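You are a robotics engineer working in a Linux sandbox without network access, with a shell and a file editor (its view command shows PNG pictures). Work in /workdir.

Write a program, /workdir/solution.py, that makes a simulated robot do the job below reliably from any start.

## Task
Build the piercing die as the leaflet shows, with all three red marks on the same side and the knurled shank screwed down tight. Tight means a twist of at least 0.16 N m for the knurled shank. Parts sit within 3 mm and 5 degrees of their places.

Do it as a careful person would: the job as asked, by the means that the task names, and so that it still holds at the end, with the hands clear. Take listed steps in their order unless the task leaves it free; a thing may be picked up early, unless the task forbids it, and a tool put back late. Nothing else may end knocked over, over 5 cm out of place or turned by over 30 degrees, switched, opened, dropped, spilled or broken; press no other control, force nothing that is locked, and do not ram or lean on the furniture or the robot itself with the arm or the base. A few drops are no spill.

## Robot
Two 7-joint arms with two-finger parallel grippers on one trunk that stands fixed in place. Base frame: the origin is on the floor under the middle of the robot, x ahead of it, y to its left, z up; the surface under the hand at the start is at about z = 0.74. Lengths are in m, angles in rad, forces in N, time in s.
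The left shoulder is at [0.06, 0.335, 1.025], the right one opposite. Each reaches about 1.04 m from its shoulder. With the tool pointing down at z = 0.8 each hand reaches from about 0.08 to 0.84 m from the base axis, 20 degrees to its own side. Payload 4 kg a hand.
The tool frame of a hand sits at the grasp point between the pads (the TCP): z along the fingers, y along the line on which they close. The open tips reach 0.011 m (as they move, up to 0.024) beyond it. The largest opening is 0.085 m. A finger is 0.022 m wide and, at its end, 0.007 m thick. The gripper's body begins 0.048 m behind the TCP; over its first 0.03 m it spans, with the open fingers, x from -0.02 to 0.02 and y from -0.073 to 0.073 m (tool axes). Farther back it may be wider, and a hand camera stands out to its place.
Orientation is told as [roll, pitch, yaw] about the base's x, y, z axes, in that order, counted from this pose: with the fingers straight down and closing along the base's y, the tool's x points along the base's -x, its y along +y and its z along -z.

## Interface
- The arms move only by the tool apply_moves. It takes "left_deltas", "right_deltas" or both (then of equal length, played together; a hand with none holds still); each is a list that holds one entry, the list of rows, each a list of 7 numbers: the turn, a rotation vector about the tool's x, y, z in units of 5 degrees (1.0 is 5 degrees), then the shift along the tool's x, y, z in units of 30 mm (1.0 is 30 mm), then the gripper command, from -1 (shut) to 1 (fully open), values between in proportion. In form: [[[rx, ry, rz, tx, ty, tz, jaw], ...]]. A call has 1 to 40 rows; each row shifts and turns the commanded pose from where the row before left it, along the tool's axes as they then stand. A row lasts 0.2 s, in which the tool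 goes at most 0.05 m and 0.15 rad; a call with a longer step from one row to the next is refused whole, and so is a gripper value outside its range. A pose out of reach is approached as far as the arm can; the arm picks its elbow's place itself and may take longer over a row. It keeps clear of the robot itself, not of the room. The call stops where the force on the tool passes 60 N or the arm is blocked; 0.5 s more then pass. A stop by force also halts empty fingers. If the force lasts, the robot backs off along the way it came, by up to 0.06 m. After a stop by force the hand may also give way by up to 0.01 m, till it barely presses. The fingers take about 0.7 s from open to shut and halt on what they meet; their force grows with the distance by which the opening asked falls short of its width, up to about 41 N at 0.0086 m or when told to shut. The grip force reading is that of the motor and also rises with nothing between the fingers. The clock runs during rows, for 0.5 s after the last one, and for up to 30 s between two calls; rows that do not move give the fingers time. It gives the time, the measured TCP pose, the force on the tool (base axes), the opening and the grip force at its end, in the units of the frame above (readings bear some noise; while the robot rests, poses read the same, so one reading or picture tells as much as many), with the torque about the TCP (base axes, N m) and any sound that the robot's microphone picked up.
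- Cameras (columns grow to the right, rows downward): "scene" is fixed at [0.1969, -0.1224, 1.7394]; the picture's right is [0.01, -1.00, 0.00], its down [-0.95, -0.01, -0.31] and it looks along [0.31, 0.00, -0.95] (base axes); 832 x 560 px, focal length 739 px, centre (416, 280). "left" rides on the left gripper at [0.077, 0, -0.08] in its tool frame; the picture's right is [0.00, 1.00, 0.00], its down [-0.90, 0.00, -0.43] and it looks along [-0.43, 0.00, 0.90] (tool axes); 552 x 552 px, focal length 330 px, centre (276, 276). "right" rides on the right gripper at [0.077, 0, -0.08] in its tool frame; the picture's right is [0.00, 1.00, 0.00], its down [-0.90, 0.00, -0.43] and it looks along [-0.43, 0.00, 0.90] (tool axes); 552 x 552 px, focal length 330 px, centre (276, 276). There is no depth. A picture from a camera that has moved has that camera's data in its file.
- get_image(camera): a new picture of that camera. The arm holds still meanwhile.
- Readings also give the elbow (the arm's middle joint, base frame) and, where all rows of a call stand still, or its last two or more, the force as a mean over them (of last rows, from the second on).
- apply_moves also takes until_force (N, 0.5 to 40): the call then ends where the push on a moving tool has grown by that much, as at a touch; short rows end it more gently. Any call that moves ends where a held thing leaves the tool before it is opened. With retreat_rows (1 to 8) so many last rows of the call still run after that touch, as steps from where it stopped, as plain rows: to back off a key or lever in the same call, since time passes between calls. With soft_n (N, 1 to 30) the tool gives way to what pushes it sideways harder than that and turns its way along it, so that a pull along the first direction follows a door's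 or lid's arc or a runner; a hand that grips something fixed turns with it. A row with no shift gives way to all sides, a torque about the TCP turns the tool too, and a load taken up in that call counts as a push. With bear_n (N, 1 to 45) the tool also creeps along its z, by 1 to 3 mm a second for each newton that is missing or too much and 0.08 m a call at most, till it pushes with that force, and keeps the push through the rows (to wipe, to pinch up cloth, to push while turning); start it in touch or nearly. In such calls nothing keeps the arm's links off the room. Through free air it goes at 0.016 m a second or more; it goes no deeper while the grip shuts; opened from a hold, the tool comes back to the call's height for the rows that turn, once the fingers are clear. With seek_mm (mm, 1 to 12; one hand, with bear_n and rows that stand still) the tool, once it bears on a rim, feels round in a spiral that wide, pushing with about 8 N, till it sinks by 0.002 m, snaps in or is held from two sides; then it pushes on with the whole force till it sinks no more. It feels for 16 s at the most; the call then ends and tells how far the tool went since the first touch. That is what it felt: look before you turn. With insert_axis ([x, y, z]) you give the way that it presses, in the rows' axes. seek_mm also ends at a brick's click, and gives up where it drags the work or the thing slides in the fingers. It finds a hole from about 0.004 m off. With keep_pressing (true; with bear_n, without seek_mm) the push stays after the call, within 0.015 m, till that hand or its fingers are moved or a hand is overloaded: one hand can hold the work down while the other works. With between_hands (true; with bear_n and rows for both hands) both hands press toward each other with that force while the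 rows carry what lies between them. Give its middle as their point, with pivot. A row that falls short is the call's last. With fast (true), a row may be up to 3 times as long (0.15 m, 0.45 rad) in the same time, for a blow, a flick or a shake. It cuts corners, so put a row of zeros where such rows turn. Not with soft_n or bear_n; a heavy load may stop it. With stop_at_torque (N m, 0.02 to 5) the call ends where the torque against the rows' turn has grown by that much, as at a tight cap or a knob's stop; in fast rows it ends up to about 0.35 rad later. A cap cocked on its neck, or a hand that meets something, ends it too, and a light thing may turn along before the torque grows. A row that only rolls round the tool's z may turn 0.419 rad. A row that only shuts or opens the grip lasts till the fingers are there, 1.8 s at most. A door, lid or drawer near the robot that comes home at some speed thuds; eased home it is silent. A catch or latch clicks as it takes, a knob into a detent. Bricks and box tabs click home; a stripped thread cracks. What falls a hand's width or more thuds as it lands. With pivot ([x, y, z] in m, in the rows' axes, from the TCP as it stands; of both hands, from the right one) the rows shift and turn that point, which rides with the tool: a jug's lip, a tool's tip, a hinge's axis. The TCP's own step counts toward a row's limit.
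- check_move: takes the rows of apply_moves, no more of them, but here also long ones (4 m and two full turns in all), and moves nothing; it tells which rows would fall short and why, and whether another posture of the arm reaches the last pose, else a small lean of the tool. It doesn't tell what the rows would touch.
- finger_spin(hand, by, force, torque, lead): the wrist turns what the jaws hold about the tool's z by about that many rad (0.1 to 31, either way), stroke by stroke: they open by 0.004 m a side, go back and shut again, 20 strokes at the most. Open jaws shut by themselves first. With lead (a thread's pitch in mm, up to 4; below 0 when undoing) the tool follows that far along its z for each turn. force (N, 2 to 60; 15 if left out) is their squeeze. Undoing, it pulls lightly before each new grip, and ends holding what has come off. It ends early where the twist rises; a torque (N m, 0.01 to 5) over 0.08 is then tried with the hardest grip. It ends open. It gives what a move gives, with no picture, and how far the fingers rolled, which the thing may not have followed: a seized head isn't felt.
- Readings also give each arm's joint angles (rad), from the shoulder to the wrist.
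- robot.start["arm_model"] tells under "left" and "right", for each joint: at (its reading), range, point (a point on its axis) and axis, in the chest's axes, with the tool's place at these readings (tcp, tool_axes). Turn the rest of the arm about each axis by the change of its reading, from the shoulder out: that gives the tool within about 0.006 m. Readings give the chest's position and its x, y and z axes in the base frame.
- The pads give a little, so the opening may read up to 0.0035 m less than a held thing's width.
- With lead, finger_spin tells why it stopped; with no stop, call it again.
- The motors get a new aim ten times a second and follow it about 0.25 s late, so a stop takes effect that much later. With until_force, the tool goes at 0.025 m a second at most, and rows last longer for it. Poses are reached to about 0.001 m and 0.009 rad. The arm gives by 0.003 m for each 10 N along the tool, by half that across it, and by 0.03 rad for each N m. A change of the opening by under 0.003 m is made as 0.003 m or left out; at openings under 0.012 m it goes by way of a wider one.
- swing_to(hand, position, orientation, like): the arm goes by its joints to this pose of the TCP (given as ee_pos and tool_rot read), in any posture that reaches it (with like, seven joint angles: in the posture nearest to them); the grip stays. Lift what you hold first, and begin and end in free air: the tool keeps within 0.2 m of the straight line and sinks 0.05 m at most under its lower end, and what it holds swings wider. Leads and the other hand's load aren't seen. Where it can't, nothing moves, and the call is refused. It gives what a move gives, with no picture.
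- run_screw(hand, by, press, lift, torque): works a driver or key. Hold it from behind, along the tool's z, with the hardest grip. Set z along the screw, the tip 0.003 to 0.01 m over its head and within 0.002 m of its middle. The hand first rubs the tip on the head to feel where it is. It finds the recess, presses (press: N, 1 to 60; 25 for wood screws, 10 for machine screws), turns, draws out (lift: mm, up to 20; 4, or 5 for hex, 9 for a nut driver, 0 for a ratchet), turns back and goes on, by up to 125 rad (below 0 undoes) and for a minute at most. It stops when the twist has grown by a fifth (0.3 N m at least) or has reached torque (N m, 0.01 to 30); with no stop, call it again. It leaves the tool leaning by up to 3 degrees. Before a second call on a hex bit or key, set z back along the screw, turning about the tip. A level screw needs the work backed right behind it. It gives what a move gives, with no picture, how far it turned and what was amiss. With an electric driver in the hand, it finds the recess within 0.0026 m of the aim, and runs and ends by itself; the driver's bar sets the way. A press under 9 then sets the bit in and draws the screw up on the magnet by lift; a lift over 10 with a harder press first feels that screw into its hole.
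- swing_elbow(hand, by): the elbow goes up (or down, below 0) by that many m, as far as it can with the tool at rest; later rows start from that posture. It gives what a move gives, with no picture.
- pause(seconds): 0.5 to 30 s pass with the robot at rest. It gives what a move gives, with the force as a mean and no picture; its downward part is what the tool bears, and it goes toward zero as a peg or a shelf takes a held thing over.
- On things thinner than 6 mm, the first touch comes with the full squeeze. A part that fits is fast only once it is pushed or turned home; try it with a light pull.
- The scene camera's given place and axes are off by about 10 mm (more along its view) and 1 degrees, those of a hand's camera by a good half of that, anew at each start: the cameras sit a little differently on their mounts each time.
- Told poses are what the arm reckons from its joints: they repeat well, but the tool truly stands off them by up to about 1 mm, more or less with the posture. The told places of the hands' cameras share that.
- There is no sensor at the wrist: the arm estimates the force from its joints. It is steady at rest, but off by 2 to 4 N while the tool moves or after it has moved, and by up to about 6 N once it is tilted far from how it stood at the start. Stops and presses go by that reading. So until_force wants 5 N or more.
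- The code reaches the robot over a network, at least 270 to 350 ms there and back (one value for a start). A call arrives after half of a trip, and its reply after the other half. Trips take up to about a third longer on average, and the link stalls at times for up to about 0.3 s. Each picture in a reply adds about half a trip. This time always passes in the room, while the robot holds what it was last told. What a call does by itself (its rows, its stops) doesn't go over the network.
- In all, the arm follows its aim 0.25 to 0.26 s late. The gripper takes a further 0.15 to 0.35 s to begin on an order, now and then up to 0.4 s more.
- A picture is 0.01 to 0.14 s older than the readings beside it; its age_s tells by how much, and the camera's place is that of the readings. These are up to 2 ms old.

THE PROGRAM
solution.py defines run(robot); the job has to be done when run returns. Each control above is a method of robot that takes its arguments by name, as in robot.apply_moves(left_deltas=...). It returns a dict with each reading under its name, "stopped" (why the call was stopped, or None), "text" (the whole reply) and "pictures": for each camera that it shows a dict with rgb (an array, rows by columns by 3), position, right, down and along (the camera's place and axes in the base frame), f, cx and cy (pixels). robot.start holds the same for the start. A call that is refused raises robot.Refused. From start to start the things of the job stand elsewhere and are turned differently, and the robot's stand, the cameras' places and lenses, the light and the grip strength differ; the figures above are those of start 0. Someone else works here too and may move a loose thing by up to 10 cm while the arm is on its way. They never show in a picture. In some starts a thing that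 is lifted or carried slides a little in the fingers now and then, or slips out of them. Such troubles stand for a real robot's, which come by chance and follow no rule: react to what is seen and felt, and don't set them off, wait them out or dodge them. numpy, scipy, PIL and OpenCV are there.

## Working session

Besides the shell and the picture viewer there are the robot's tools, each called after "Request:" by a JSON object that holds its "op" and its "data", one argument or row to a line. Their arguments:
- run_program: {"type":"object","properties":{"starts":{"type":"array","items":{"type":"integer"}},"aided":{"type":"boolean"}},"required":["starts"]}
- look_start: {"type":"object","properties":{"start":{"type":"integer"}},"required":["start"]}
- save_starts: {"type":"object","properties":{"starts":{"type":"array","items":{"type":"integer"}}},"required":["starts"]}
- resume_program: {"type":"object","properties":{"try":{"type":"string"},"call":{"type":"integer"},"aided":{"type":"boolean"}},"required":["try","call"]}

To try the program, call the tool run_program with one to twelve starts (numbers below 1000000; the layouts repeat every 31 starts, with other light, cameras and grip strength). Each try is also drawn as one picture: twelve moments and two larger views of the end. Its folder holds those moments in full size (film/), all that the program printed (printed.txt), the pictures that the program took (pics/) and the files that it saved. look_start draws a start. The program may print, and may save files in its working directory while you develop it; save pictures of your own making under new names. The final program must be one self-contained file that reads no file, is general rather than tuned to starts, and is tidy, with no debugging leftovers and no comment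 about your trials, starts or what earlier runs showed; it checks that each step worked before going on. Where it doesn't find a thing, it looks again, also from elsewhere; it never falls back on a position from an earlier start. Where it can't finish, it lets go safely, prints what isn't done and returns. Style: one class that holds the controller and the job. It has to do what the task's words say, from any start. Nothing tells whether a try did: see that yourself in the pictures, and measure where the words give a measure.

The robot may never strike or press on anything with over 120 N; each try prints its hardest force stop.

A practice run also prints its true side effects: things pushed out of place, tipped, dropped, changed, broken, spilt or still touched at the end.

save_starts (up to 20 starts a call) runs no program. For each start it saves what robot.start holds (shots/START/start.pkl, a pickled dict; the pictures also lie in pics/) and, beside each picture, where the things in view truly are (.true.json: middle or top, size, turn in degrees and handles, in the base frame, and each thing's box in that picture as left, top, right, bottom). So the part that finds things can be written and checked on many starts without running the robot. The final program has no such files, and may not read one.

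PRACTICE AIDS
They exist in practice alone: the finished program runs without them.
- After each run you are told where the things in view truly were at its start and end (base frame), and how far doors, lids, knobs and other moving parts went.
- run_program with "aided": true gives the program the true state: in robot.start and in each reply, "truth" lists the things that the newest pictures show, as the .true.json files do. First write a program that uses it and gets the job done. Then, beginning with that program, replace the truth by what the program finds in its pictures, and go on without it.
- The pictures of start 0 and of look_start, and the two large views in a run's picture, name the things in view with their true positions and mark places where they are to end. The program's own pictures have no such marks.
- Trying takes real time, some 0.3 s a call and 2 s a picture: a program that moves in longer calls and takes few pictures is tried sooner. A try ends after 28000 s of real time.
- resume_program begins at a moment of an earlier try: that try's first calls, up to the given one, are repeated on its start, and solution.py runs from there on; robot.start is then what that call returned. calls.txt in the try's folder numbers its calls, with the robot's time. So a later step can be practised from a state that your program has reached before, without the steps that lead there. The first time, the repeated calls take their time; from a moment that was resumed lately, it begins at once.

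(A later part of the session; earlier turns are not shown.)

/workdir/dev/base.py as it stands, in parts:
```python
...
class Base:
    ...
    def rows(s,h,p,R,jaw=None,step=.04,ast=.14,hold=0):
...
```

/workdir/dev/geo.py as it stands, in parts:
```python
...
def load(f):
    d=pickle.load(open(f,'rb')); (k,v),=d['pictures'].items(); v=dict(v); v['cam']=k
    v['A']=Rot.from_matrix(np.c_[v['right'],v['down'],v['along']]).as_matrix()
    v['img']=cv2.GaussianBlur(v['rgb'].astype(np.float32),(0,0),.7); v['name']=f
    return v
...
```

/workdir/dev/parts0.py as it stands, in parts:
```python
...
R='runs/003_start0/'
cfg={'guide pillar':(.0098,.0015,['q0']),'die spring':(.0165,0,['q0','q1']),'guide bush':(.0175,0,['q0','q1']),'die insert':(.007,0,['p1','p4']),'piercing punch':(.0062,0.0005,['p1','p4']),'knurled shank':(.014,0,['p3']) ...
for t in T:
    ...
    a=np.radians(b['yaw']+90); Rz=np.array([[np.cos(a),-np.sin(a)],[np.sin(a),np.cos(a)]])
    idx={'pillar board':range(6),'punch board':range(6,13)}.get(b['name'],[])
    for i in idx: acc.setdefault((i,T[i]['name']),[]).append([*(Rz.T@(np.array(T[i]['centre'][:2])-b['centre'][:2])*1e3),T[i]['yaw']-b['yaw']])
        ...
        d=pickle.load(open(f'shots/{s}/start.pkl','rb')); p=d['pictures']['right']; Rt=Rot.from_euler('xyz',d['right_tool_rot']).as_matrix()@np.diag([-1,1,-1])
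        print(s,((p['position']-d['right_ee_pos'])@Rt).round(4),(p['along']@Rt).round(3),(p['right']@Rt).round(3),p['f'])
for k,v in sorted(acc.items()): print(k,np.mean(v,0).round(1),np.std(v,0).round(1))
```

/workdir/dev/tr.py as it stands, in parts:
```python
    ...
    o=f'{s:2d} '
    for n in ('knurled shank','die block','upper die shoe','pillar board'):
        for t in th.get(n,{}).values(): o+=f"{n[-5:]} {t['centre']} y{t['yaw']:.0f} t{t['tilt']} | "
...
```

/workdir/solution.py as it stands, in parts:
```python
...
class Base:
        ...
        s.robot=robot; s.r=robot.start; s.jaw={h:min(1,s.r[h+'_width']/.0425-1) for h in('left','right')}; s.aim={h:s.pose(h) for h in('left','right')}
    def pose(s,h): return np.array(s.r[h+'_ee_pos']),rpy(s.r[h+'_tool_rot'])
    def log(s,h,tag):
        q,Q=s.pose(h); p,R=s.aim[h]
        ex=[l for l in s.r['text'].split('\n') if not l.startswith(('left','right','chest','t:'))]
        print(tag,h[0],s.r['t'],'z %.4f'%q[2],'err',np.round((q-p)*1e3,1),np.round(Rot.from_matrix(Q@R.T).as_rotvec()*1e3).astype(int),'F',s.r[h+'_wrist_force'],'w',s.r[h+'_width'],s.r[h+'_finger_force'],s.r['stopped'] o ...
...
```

```bash
cd /workdir
cat > dev/vision.py <<'E'
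"""Build the piercing die of the leaflet with a two-armed robot.

Things are found by matching the edges of simple solid models to the pictures of
the hand cameras, whose mounts are calibrated on the lower die shoe. For every
part a grasp is planned that reaches both the part and its seat; the part is
measured again in the fingers, lowered under a force guard and checked by sight.

Lengths are in millimetres and angles in radians; poses are 4 x 4 matrices in the
base frame. A thing's own frame has its origin at its foot and z up, and its x
points away from the red mark.
"""
import itertools
from types import SimpleNamespace as Record

import cv2
import numpy as np
from scipy.spatial.transform import Rotation

TABLE = 740.0
UP = np.array([0.0, 0.0, 1.0])
PILLAR_PLACES = [(0, -66), (0, 66)]
PUNCH_PLACES = [(8.5, 14.72), (8.5, -14.72), (-17, 0)]
SHANK_HOLDER = (-50, -62)

# Ranges of log(red / blue) on a surface.
GREY, BLUE, BRASS, WOOD = (-0.45, 0.33), (-9, -0.3), (0.45, 9), (0.2, 1.1)


def shape(solids, tint, holes=(), pocket=None):
    """A solid is (half length, half width, bottom, top), or (radius, 0, bottom, top)
    if it is round; a hole is (x, y, z, radius) and a pocket (half side, z)."""
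    return Record(solids=solids, tint=tint, holes=holes, pocket=pocket, round=not solids[0][1],
                  height=solids[-1][3], radius=max(np.hypot(a, b) for a, b, _, _ in solids))


SHAPES = {
    "lower die shoe": shape([(51.2, 91.2, 0, 28)], GREY,
                            [(x, y, 26.7, 10.25) for x, y in PILLAR_PLACES], (27.8, 26.2)),
    "upper die shoe": shape([(27, 88, 0, 20)], GREY,
                            [(x, y, 19.2, 12.5) for x, y in PILLAR_PLACES]
                            + [(x, y, 20, 4.4) for x, y in PUNCH_PLACES] + [(0, 0, 20, 5)]),
    "die block": shape([(26.8, 26.8, 0, 20)], GREY, [(x, y, 20, 7.6) for x, y in PUNCH_PLACES]),
    "die insert": shape([(6.7, 0, 0, 20)], GREY, [(0, 0, 20, 3.4), (0, 0, 0, 3.4)]),
    "guide pillar": shape([(9.9, 0, 1, 123)], GREY),
    "die spring": shape([(16.6, 0, 0, 58)], BLUE, [(0, 0, 58, 10.7), (0, 0, 0, 10.7)]),
    "guide bush": shape([(12.2, 0, 0, 18), (17.5, 0, 18, 28)], BRASS,
                        [(0, 0, 28, 10.3), (0, 0, 0, 10.3)]),
    "piercing punch": shape([(3, 0, 0, 14), (4, 0, 14, 42), (6.5, 0, 42, 52)], BRASS),
    "knurled shank": shape([(4, 0, 0, 18), (24.7, 0, 18, 26), (13.8, 0, 26, 58)], GREY),
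    "pillar board": shape([(65, 100, 0, 20)], WOOD),
    "punch board": shape([(90, 105, 0, 24)], WOOD, [(*SHANK_HOLDER, 24, 5.5)]),
    "shoe rest": shape([(24, 66, 0, 5)], WOOD),
}

# How the kit is laid out on its two boards: kind and foot in the board's frame.
KITS = {
    "pillar board": [("guide pillar", (34, y, 4)) for y in (10, 70)]
    + [("die spring", (x, -62, 20)) for x in (34, -34)]
    + [("guide bush", (-34, y, 20)) for y in (2, 70)],
    "punch board": [("die block", (-50, 55, 24))]
    + [("die insert", (16, y, 24)) for y in (70, 22, -26)]
    + [("piercing punch", (64, y, 4)) for y in (70, 22, -26)],
}


# ---------------------------------------------------------------- geometry

def turn(x=0.0, y=0.0, z=0.0):
    """The pose that turns by a rotation vector."""
    pose = np.eye(4)
    pose[:3, :3] = cv2.Rodrigues(np.array([x, y, z], float))[0]
    return pose


def shift(x=0.0, y=0.0, z=0.0):
    pose = np.eye(4)
    pose[:3, 3] = x, y, z
    return pose


inverse = np.linalg.inv
norm = np.linalg.norm


def apply(pose, points):
    return np.asarray(points, float) @ pose[:3, :3].T + pose[:3, 3]


def rotation_of(pose):
    return Rotation.from_matrix(pose[:3, :3]).as_rotvec()


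def yaw_of(pose):
    return np.arctan2(pose[1, 0] - pose[0, 1], pose[0, 0] + pose[1, 1])


def tilt_of(pose):
    return np.arccos(np.clip(pose[2, 2], -1, 1))


def wrapped(angle):
    return (angle + np.pi) % (2 * np.pi) - np.pi


def thing(kind, pose):
    return Record(kind=kind, shape=SHAPES[kind], pose=pose)


def middle(item):
    return apply(item.pose, UP * item.shape.height / 2)


def without(items, *others):
    return [item for item in items if not any(item is other for other in others)]


def distance_to(item, points):
    """Signed distance of points from a thing's solids."""
    x, y, z = apply(inverse(item.pose), points).T
    nearest = np.inf
    for a, b, bottom, top in item.shape.solids:
        sides = [abs(x) - a, abs(y) - b] if b else [np.hypot(x, y) - a]
        over = np.array(sides + [np.maximum(bottom - z, z - top)])
        distance = norm(np.maximum(over, 0), axis=0) + np.minimum(over.max(0), 0)
        nearest = np.minimum(nearest, distance)
    return nearest


def hidden_by(item, points, eye):
    """Which points have one of the thing's solids between them and the eye."""
    back = inverse(item.pose)
    start = apply(back, points)
    ray = apply(back, eye) - start + 1e-9
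    ray /= norm(ray, axis=1, keepdims=True)
    hidden = np.zeros(len(start), bool)
    for a, b, bottom, top in item.shape.solids:
        low = (np.array([-a, -b, bottom]) + 0.3 - start) / ray
        high = (np.array([a, b, top]) - 0.3 - start) / ray
        enter, leave = np.minimum(low, high), np.maximum(low, high)
        if not b:
            square = (ray[:, :2] ** 2).sum(1)
            mid = -(ray * start)[:, :2].sum(1) / square
            half = mid ** 2 - ((start[:, :2] ** 2).sum(1) - (a - 0.3) ** 2) / square
            half = np.sqrt(np.maximum(half, 0))
            enter[:, :2], leave[:, :2] = (mid - half)[:, None], (mid + half)[:, None]
        hidden |= np.maximum(enter.max(1), 3) < leave.min(1)
    return hidden


def circle_edge(x, y, z, radius):
    """Edge samples are rows of a point and the edge's direction there."""
    angle = np.linspace(0, 2 * np.pi, int(14 + 1.5 * radius), endpoint=False)
    cos, sin = np.cos(angle), np.sin(angle)
    return np.c_[x + radius * cos, y + radius * sin, z + 0 * angle, -sin, cos, 0 * angle]


def line_edge(start, end):
    way = np.subtract(end, start)
    count = int(np.clip(norm(way) / 3, 2, 22))
    along = (np.arange(count)[:, None] + 0.5) / count
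    return np.c_[start + along * way, np.tile(way / norm(way), (count, 1))]


def rectangle_edges(a, b, z):
    trim = 0.12 * b
    return ([line_edge((s * a, trim - b, z), (s * a, b - trim, z)) for s in (-1, 1)]
            + [line_edge((trim - a, s * b, z), (a - trim, s * b, z)) for s in (-1, 1)])


def outline(item, eye, others=()):
    """The thing's edges as seen from the eye: points and directions in the base frame."""
    local_eye = apply(inverse(item.pose), eye)
    edges = [circle_edge(*hole) for hole in item.shape.holes]
    if item.shape.pocket:
        side, z = item.shape.pocket
        edges += rectangle_edges(side, side, z)
    for a, b, bottom, top in item.shape.solids:
        if b:
            edges += rectangle_edges(a, b, top)
            continue
        edges += [circle_edge(0, 0, bottom, a), circle_edge(0, 0, top, a)]
        if norm(local_eye[:2]) > 1.5 * a:
            bearing = np.arctan2(local_eye[1], local_eye[0])
            for side in (-1, 1):
                angle = bearing + side * np.arccos(a / norm(local_eye[:2]))
                x, y = a * np.cos(angle), a * np.sin(angle)
                edges.append(line_edge((x, y, bottom), (x, y, top)))
    edges = np.vstack(edges)
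    points, directions = apply(item.pose, edges[:, :3]), edges[:, 3:] @ item.pose[:3, :3].T
    for other in [item] + without(others, item):
        seen = ~hidden_by(other, points, eye)
        points, directions = points[seen], directions[seen]
    return points, directions


def underside(form, tilt):
    """Height of a round shape's lowest point over its origin when it is tilted."""
    return min(z * np.cos(tilt) - a * np.sin(tilt) for a, _, *ends in form.solids for z in ends)


def resting_tilts(form):
    """The tilts at which a shape can lie on a level surface, upright first."""
    if not form.round:
        return [0.0]
    rims = np.float32([(s * a, z) for a, _, *ends in form.solids for z in ends for s in (-1, 1)])
    hull = cv2.convexHull(rims)[:, 0]
    sides = np.roll(hull, -1, axis=0) - hull
    tilts = {round(abs(float(np.arctan2(dz, dr))), 3) for dr, dz in sides if np.hypot(dr, dz) > 14}
    return sorted(t for t in tilts | {0.0} if t < 3 or len(form.solids) > 1)


def resting_pose(form, tilt, yaw):
    """A shape lying on the plane z = 0 with its middle over the origin."""
    lift = -underside(form, tilt) if tilt else 0
    return turn(z=yaw) @ shift(-form.height / 2 * np.sin(tilt), 0, lift) @ turn(y=tilt)


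# ---------------------------------------------------------------- pictures

def make_view(picture, mount, blinds=()):
    """A picture with its camera; blinds are things that hide a part of it."""
    told = shift(*np.multiply(picture["position"], 1000))
    axes = np.c_[picture["right"], picture["down"], picture["along"]]
    told[:3, :3] = Rotation.from_matrix(axes).as_matrix()
    rgb = cv2.GaussianBlur(np.asarray(picture["rgb"], np.float32) / 255, (0, 0), 0.8)
    lens = np.array([[picture["f"], 0, picture["cx"] - 0.5],
                     [0, picture["f"], picture["cy"] - 0.5], [0, 0, 1]])
    return Record(told=told, pose=told @ mount, lens=lens, blinds=list(blinds),
                  lab=cv2.cvtColor(rgb, cv2.COLOR_RGB2Lab) * np.float32([1, 1, 1.4]),
                  tint=np.log((rgb[..., 0] + 0.04) / (rgb[..., 2] + 0.04)))


def project(view, points):
    rays = apply(inverse(view.pose), points) @ view.lens.T
    return rays[:, :2] / np.maximum(rays[:, 2:], 1)


def sample(image, pixels):
    pixels = np.float32(pixels)
    return cv2.remap(image, pixels[..., 0], pixels[..., 1], cv2.INTER_CUBIC,
                     borderMode=cv2.BORDER_REPLICATE)


def in_picture(view, pixels):
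    return ((pixels > 4) & (pixels < np.array(view.tint.shape[::-1]) - 5)).all(1)


def match_edges(view, items, scene, reach):
    """For each visible model edge, the picture's edge within so many pixels across it."""
    edges = [outline(item, view.pose[:3, 3], scene + view.blinds) for item in items]
    points, directions = (np.vstack(column) for column in zip(*edges))
    inside = in_picture(view, project(view, points))
    if inside.sum() < 8:
        return None
    points, directions = points[inside], directions[inside]
    pixels = project(view, points)
    along = project(view, points + 0.1 * directions) - pixels
    along /= norm(along, axis=1, keepdims=True) + 1e-12
    across = np.c_[-along[:, 1], along[:, 0]]
    steps = np.arange(-reach - 0.75, reach + 0.8, 0.25)
    track = pixels[:, None] + steps[:, None] * across[:, None]
    profile = sum(sample(view.lab, track + k * along[:, None]) for k in (-1.5, 0, 1.5)) / 3
    slope = norm(profile[:, 4:] - profile[:, :-4], axis=2)
    before, here, after, steps = slope[:, :-2], slope[:, 1:-1], slope[:, 2:], steps[3:-3]
    peaks = np.where((here >= before) & (here >= after), here, 0)
    best = np.arange(len(points)), (np.sqrt(peaks) * np.exp(-0.4 * (steps / reach) ** 2)).argmax(1)
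    bend = np.minimum(before[best] - 2 * here[best] + after[best], -1e-6)
    offset = steps[best[1]] + np.clip(0.125 * (before[best] - after[best]) / bend, -0.2, 0.2)
    return Record(points=points, across=across, found=pixels + offset[:, None] * across,
                  strength=np.clip((peaks[best] - 0.8) / 1.7, 0, 1))


def support(view, items, scene):
    """The share of the things' visible outline that the picture bears out."""
    match = match_edges(view, items, scene, 1.25)
    return float(match.strength.sum() / max(len(match.points), 16)) if match else 0.0


def tint_share(view, item, scene):
    """The share of the thing's visible upper surface that has the right colour."""
    a, b, _, top = item.shape.solids[-1]
    tilt = tilt_of(item.pose)
    if b:
        points = np.vstack(rectangle_edges(0.8 * a, 0.9 * b, top))[:, :3]
    elif tilt < 1 or tilt > 2.6:
        a, z = (a, top) if tilt < 1 else (item.shape.solids[0][0], 0)
        points = circle_edge(0, 0, z, 0.75 * a)[:, :3]
    else:
        side = item.pose[2, :2] / np.sin(tilt)
        points = np.vstack([line_edge((*side * a, bottom), (*side * a, top))[:, :3]
                            for a, _, bottom, top in item.shape.solids])
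    points = apply(item.pose, points)
    seen = in_picture(view, project(view, points))
    for other in without(scene, item) + view.blinds:
        seen &= ~hidden_by(other, points, view.pose[:3, 3])
    if not seen.any():
        return 0.0
    tint = sample(view.tint, project(view, points[seen])[None])
    return float(np.mean((tint > item.shape.tint[0]) & (tint < item.shape.tint[1])))


def nudge(values):
    """The small motion for three shifts and a rotation vector."""
    return shift(*values[:3]) @ turn(*values[3:])


def solve(misfit, values, spread, strength, scale):
    """Robust least squares on edge misfits, held near zero by the values' spread."""
    spread = np.maximum(spread, 1e-6)
    for _ in range(3):
        error = misfit(values)
        slope = np.array([misfit(values + step) - error for step in np.diag(spread * 1e-3)]).T * 1e3
        weight = 0.6 * strength / (1 + (error / scale) ** 2)
        matrix = slope.T @ (weight[:, None] * slope) + np.eye(len(values))
        pull = slope.T @ (weight * error) + values / spread
        values = values - spread * np.linalg.solve(matrix, pull)
    return values


def misfit_of(view, match, motion):
    return ((project(view, apply(motion, match.points)) - match.found) * match.across).sum(1)


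def refine(view, items, scene, spread, frame=None, reaches=(6, 4, 2.5, 1.5)):
    """Move things as one body onto the picture's edges, and return their support.

    spread tells how far they may shift along and turn about the frame's axes.
    """
    frame = shift(*middle(items[0])) if frame is None else frame
    values = np.zeros(6)
    for reach in reaches:
        match = match_edges(view, items, scene, reach)
        if match is None:
            return 0.0
        undo = inverse(frame @ nudge(values))
        values = solve(lambda v: misfit_of(view, match, frame @ nudge(v) @ undo),
                       values, spread, match.strength, max(0.5, reach / 3))
        for item in items:
            item.pose = frame @ nudge(values) @ undo @ item.pose
    return support(view, items, scene)


def fit_mount(views, items):
    """The camera mount that makes several views of things on the table agree."""
    mount = inverse(views[0].told) @ views[0].pose
    spread = np.array([8, 8, 8, 0.012, 0.012, 0.012] + [10, 10, 0.1] * len(items))
    frames = [shift(*middle(item)) for item in items]

    def motion(values, index):
        x, y, yaw = values[6 + 3 * index:9 + 3 * index]
        return frames[index] @ nudge([x, y, 0, 0, 0, yaw])

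    def misfit(values):
        for view in views:
            view.pose = view.told @ mount @ nudge(values[:6])
        return np.concatenate([misfit_of(view, match, motion(values, index) @ undo[index])
                               for view, index, match in matches])

    values = np.zeros(len(spread))
    for reach in (10, 6, 4, 2.5, 1.5, 1.5):
        matches = [(view, index, match_edges(view, [item], items, reach))
                   for view in views for index, item in enumerate(items)]
        matches = [entry for entry in matches if entry[2]]
        undo = [inverse(motion(values, index)) for index in range(len(items))]
        strength = np.concatenate([match.strength for _, _, match in matches])
        values = solve(misfit, values, spread, strength, max(0.5, reach / 3))
        for index, item in enumerate(items):
            item.pose = motion(values, index) @ undo[index] @ item.pose
    misfit(values)
    return mount @ nudge(values[:6])


def plan_view(view, slack):
    """The picture as if the camera looked straight down: edges by direction, and tint."""
    focal, half = view.lens[0, 0], 450
    axis = view.pose[:3, 2]
    corner = np.clip(focal * axis[:2] / -axis[2], -1.2 * focal, 1.2 * focal) - half
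    rays = np.array([[1, 0, corner[0]], [0, 1, corner[1]], [0, 0, -focal]])
    warp = view.lens @ view.pose[:3, :3].T @ rays

    def warped(image):
        return cv2.warpPerspective(image, warp, (2 * half, 2 * half),
                                   flags=cv2.INTER_LINEAR | cv2.WARP_INVERSE_MAP)

    lab = warped(view.lab)
    valid = cv2.erode(np.floor(warped(np.ones_like(view.tint)) + 0.01), np.ones((5, 5)))
    dx, dy = cv2.Sobel(lab, -1, 1, 0) / 8, cv2.Sobel(lab, -1, 0, 1) / 8
    xx, xy, yy = (np.einsum("ijk,ijk->ij", a, b) for a, b in ((dx, dx), (dx, dy), (dy, dy)))
    size = np.hypot(xx - yy, 2 * xy) + 1e-9
    strength = valid * size / (size + 6) / size
    disc = cv2.getStructuringElement(cv2.MORPH_ELLIPSE, (2 * slack + 1,) * 2)
    edges = []
    for angle in np.float32(np.arange(12) * np.pi / 6):
        agree = (yy - xx) * np.cos(angle) - 2 * xy * np.sin(angle)
        layer = cv2.dilate(strength * np.maximum(agree - 0.6 * size, 0) / 0.4, disc)
        edges.append(np.pad(cv2.GaussianBlur(layer, (0, 0), 0.7 * slack)[1:-1, 1:-1], 1))
    return Record(focal=focal, corner=corner, edges=np.array(edges),
                  tint=np.where(valid > 0, warped(view.tint), np.nan))


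def rough_places(view, kind, extras, tilts, levels, centre, radius):
    """Poses near the centre at which a thing's outline, seen from above, fits best."""
    form, eye = SHAPES[kind], view.pose[:3, 3]
    step = np.clip(form.radius / 12, 1.5, 5)
    flat = plan_view(view, int(np.clip(round(0.7 * step * view.lens[0, 0] / (eye[2] - TABLE)), 1, 6)))

    def cells(points, places):
        scale = np.float32(flat.focal / np.maximum(eye[2] - points[:, 2], 20))
        return [np.clip(np.float32(points[:, k] - eye[k]) * scale - np.float32(flat.corner[k] - 0.5)
                        + places[:, k, None] * scale, 0, len(flat.tint) - 1).astype(np.int32)
                for k in (1, 0)]

    ticks = np.arange(-radius, radius + step, step)
    grid = np.float32(np.stack(np.meshgrid(ticks, ticks), -1).reshape(-1, 2) + centre[:2])
    tinted = cv2.blur(np.float32((flat.tint > form.tint[0]) & (flat.tint < form.tint[1])), (5, 5))
    tinted = cv2.dilate(tinted, np.ones((9, 9))) > 0.5
    heights = levels(grid)
    found = []
    for tilt, level in itertools.product(tilts, np.unique(heights)):
        top = middle(thing(kind, shift(z=level) @ resting_pose(form, tilt, 0)))
        top[2] += 0 if tilt else form.height / 2
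        places = grid[heights == level]
        places = places[tinted[tuple(cells(top[None], places))][:, 0]]
        size = max(form.radius, form.height / 2)
        count = 1 if form.round and abs(np.sin(tilt)) < 0.01 else int(np.clip(3 * size / step, 24, 72))
        for yaw in np.arange(count if len(places) else 0) * 2 * np.pi / count:
            pose = shift(z=level) @ resting_pose(form, tilt, yaw)
            items = [thing(kind, pose)] + [thing(k, pose @ shift(*at)) for k, at in extras]
            edges = [outline(item, UP * (level + 2000), items) for item in items]
            points, directions = (np.vstack(column) for column in zip(*edges))
            points, directions = (rows[::1 + len(points) // 90] for rows in (points, directions))
            layer = np.rint(np.arctan2(directions[:, 1], directions[:, 0]) * 12 / np.pi).astype(int)
            scores = flat.edges[(layer % 12, *cells(points, places))].mean(1)
            for _ in range(3):
                best = scores.argmax()
                found.append((float(scores[best]), shift(*places[best]) @ pose))
                scores[norm(places - places[best], axis=1) < 10] = 0
    return [pose for score, pose in sorted(found, key=lambda entry: -entry[0]) if score > 0.25]


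def search(view, kind, scene, centre, radius, levels, tilts=(0.0,), extras=(), play=1.0):
    """The best match of a thing in a picture: (quality from 0 to 1, thing or None).

    levels gives the height of the ground at places, extras are things that stand
    on the one sought, and play is the doubt about its height.
    """
    tried, best = [], (0.0, None)
    for pose in rough_places(view, kind, extras, tilts, levels, np.array(centre), radius):
        item = thing(kind, pose)
        if any(other.kind == kind and norm(middle(other) - middle(item)) < 10 for other in scene):
            continue
        if any(norm(pose[:3, 3] - old[:3, 3]) < 10 and norm(pose[:3, :3] - old[:3, :3]) < 0.4
               for old in tried):
            continue
        tried.append(pose)
        items = [item] + [thing(k, pose @ shift(*at)) for k, at in extras]
        lean = 0.04 if tilt_of(pose) > 0.1 else 0.002 * play
        quality = refine(view, items, scene + items, [5, 5, play, lean, lean, 0.1])
        quality *= min(1.0, 0.3 + tint_share(view, item, scene + items))
        if quality > best[0]:
            best = quality, item
        if len(tried) == 4 + 4 * len(tilts):
            break
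    return best


# ---------------------------------------------------------------- the hand

def tip_length(opening):
    """How far the finger tips reach beyond the tool's point."""
    return np.sqrt(57.2 ** 2 - (opening / 2 - 5.4) ** 2) - 32.8


def finger_blinds(tool, opening):
    """Boxes round the fingers, for what they hide from the hand's camera."""
    tip, half = tip_length(opening), opening / 2
    boxes = [(12.5, half - 0.2, half + 15, tip - 40, tip + 1.5), (20, half, half + 36, -60, tip - 38)]
    return [Record(shape=shape([(x, (outer - inner) / 2, back, front)], GREY),
                   pose=tool @ shift(y=side * (inner + outer) / 2))
            for x, inner, outer, back, front in boxes for side in (-1, 1)]


def tool_pose(reading, hand):
    pose = shift(*np.multiply(reading[hand + "_ee_pos"], 1000))
    pose[:3, :3] = Rotation.from_euler("xyz", reading[hand + "_tool_rot"]).as_matrix()
    return pose @ turn(y=np.pi)
E
cat > dev/tv.py <<'E'
import sys,pickle,glob,time,json; sys.path.insert(0,'dev')
from vision import *
CAM=shift(77,-1,-78.6); CAM[:3,:3]=Rotation.from_matrix(np.c_[[0,1,0],[-.9026,0,-.4305],[-.4305,0,.9026]]).as_matrix()
def loadv(f,mount=np.eye(4),w=None):
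    d=pickle.load(open(f,'rb')); (k,p),=d['pictures'].items()
    v=make_view(p,mount); v.rgb=p['rgb']; v.truth=d.get('truth')
    if k!='scene':
        v.tool=v.told@inverse(CAM); v.blinds=finger_blinds(v.tool,d['state'][k+'_width']*1e3 if 'state' in d else 85)
    return v
def draw(v,items,scene=None,sc=1):
    im=cv2.resize(v.rgb[...,::-1].copy(),None,fx=sc,fy=sc,interpolation=cv2.INTER_CUBIC)
    for it in items:
        P,_=outline(it,v.pose[:3,3],list(scene or items)+v.blinds)
        for u in (project(v,P)+.5)*sc:
            if abs(u).max()<5000: cv2.circle(im,(int(u[0]),int(u[1])),0 if sc<2 else 1,(0,255,0),-1)
    return im
def mont(ims,cols,out='dev/a.png'):
    ims=list(ims)
    while len(ims)%cols: ims.append(ims[0]*0)
    cv2.imwrite(out,np.vstack([np.hstack(ims[i:i+cols]) for i in range(0,len(ims),cols)]))
def lev(z): return lambda g: np.full(len(g),z)
def truth0(s): return json.load(open(f'shots/{s%31}/pics/000_scene.true.json'))['things']
E
cat > dev/t1.py <<'E'
from tv import *
for s in map(int,sys.argv[1:]):
    T={t['name']:t for t in truth0(s)}
    for n in('left0','left1','right0','right1','right2','right3','scene'):
        v=loadv(f'runs/007_start{s}/{n}.pkl'); o=f'{s} {n:6s}'
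        for k,z in(('lower die shoe',740),('upper die shoe',760),('pillar board',740),('punch board',740),('knurled shank',740)):
            t=time.time(); q,it=search(v,k,[],(620,v.pose[1,3] if n!='scene' else 0),340 if n!='scene' else 500,lev(z),resting_tilts(SHAPES[k]),KITS.get(k,()),6 if n!='scene' else 12)
            e=norm(middle(it)[:2]-np.array(T[k]['centre'][:2])*1e3) if it and k in T else -1
            o+=' | %s %.2f e%3.0f %.0fs'%(k[:3],q,e,time.time()-t)+(' t%3.0f'%np.degrees(tilt_of(it.pose)) if it and 'sha' in k else ' y%4.0f'%np.degrees(yaw_of(it.pose)) if it else '')
        print(o,flush=True)
E
cd /workdir; python3 -c "
import sys; sys.path.insert(0,'dev')
from vision import *
for k in SHAPES: print(k,np.degrees(resting_tilts(SHAPES[k])).round())"; export OMP_NUM_THREADS=1; (python3 dev/t1.py 1 23 > dev/o1 2>&1 & python3 dev/t1.py 6 25 > dev/o2 2>&1; wait); cat dev/o1 dev/o2
```

```text
lower die shoe [0.]
upper die shoe [0.]
die block [0.]
die insert [ 0. 90.]
guide pillar [ 0. 90.]
die spring [ 0. 90.]
guide bush [  0.  74. 180.]
piercing punch [ 0. 85.]
knurled shank [  0.  41. 109. 180.]
pillar board [0.]
punch board [0.]
shoe rest [0.]
1 left0  | low 1.00 e -1 1s y-179 | upp 0.56 e284 0s y  22 | pil 0.67 e 14 1s y  21 | pun 0.30 e -1 2s y  20 | knu 0.59 e549 3s t 40
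1 left1  | low 0.93 e -1 1s y-179 | upp 1.00 e  3 1s y   3 | pil 0.70 e  7 1s y  21 | pun 0.26 e -1 2s y -90 | knu 0.70 e623 5s t 39
1 right0 | low 0.42 e -1 0s y -88 | upp 0.34 e297 0s y  98 | pil 0.19 e540 2s y-172 | pun 0.46 e -1 2s y -85 | knu 0.98 e 10 2s t109
1 right1 | low 0.52 e -1 0s y  90 | upp 0.48 e235 1s y   1 | pil 0.27 e479 2s y  46 | pun 0.68 e -1 2s y   4 | knu 0.97 e 11 3s t108
1 right2 | low 0.84 e -1 1s y-180 | upp 0.96 e  9 1s y   3 | pil 0.30 e471 1s y 157 | pun 0.97 e -1 2s y   4 | knu 0.79 e593 4s t 44
1 right3 | low 0.99 e -1 1s y   1 | upp 0.35 e296 1s y  96 | pil 0.24 e434 2s y  86 | pun 0.97 e -1 2s y   4 | knu 0.57 e192 3s t 42
1 scene  | low 0.68 e -1 2s y-172 | upp 0.72 e217 2s y -80 | pil 0.30 e673 3s y -66 | pun 0.33 e -1 3s y  -0 | knu 0.72 e204 11s t 43
23 left0  | low 0.97 e -1 0s y-180 | upp 0.25 e157 0s y   1 | pil 0.99 e  5 1s y  30 | pun 0.31 e -1 2s y -60 | knu 0.45 e380 1s t 42
23 left1  | low 0.94 e -1 1s y-179 | upp 0.98 e  5 1s y  -5 | pil 0.98 e  6 2s y  30 | pun 0.27 e -1 2s y-109 | knu 0.72 e446 4s t 41
23 right0 | low 0.30 e -1 0s y 151 | upp 0.38 e266 0s y -54 | pil 0.23 e507 2s y-142 | pun 0.92 e -1 2s y -29 | knu 0.68 e  2 1s t 43
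23 right1 | low 0.59 e -1 0s y-176 | upp 0.51 e236 0s y  61 | pil 0.32 e433 2s y-110 | pun 0.92 e -1 2s y -29 | knu 0.97 e 87 2s t109
23 right2 | low 0.46 e -1 1s y-175 | upp 1.00 e  3 1s y  -6 | pil 0.27 e408 1s y 162 | pun 0.92 e -1 2s y -28 | knu 0.70 e387 4s t111
23 right3 | low 0.98 e -1 0s y 180 | upp 0.97 e  4 0s y  -6 | pil 0.25 e453 2s y -76 | pun 0.95 e -1 2s y -29 | knu 0.81 e  7 2s t 40
23 scene  | low 1.00 e -1 1s y  -0 | upp 1.00 e 10 1s y  -5 | pil 0.97 e  9 3s y  29 | pun 0.98 e -1 3s y -29 | knu 0.82 e 13 5s t 40
6 left0  | low 0.34 e -1 1s y-178 | upp 0.44 e314 0s y-178 | pil 0.98 e -1 1s y   2 | pun 0.22 e439 1s y  -4 | knu 0.43 e383 2s t179
6 left1  | low 0.98 e -1 1s y 180 | upp 1.00 e 10 0s y  -8 | pil 0.98 e -1 2s y   2 | pun 0.33 e359 2s y-100 | knu 0.54 e387 3s t 40
6 right0 | low 0.39 e -1 0s y 174 | upp 0.35 e299 0s y 174 | pil 0.00 e -1 1s | pun 0.00 e -1 1s | knu 0.53 e227 2s t 42
6 right1 | low 0.36 e -1 0s y  85 | upp 0.34 e269 0s y  91 | pil 0.29 e -1 2s y-107 | pun 0.95 e  7 2s y  -6 | knu 0.97 e  9 2s t  0
6 right2 | low 0.98 e -1 0s y-180 | upp 0.99 e  8 1s y  -8 | pil 0.29 e -1 2s y-167 | pun 0.95 e  6 2s y  -6 | knu 0.97 e  6 2s t  0
6 right3 | low 0.99 e -1 1s y-180 | upp 0.28 e278 1s y  -6 | pil 0.24 e -1 2s y -95 | pun 0.94 e  6 2s y  -6 | knu 0.59 e208 2s t108
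6 scene  | low 1.00 e -1 1s y 180 | upp 1.00 e 12 1s y  -8 | pil 0.98 e -1 2s y   2 | pun 0.95 e 11 3s y  -6 | knu 0.98 e 12 6s t  1
25 left0  | low 0.32 e -1 0s y  90 | upp 0.20 e275 0s y 157 | pil 0.00 e -1 1s | pun 0.00 e -1 1s | knu 0.48 e412 2s t109
25 left1  | low 0.37 e -1 1s y  12 | upp 0.98 e  5 1s y   3 | pil 0.99 e -1 2s y -26 | pun 0.37 e498 2s y  74 | knu 0.62 e409 2s t 39
25 right0 | low 0.28 e -1 0s y -90 | upp 0.16 e310 0s y 179 | pil 0.00 e -1 1s | pun 0.00 e -1 1s | knu 0.92 e  2 2s t  0
25 right1 | low 0.94 e -1 1s y   0 | upp 0.96 e  2 1s y   2 | pil 0.22 e -1 1s y-164 | pun 0.92 e  3 2s y  -2 | knu 0.98 e  3 3s t  1
25 right2 | low 0.92 e -1 1s y   0 | upp 1.00 e  3 1s y   3 | pil 0.96 e -1 2s y -26 | pun 0.27 e320 2s y -90 | knu 0.38 e437 3s t 43
25 right3 | low 1.00 e -1 1s y   0 | upp 0.19 e269 0s y  66 | pil 0.89 e -1 2s y -26 | pun 0.26 e397 1s y -34 | knu 0.24 e414 2s t109
25 scene  | low 0.99 e -1 1s y  -0 | upp 1.00 e 18 1s y   3 | pil 0.98 e -1 3s y -26 | pun 0.96 e 22 3s y  -2 | knu 0.97 e 19 3s t  1
```

```bash
cd /workdir; cat > dev/t2.py <<'E'
from tv import *
ims=[]
for s,n,k in[(1,'left0','pillar board'),(1,'right1','punch board'),(23,'right1','knurled shank'),(23,'right0','knurled shank'),(23,'right3','knurled shank'),(1,'right2','knurled shank')]:
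    v=loadv(f'runs/007_start{s}/{n}.pkl')
    q,it=search(v,k,[],(620,v.pose[1,3]),340,lev(740),resting_tilts(SHAPES[k]),KITS.get(k,()),6)
    ims.append(draw(v,[it]+[thing(a,it.pose@shift(*b)) for a,b in KITS.get(k,())]))
mont(ims,3)
E
python3 dev/t2.py
```

```text
(no output)
```

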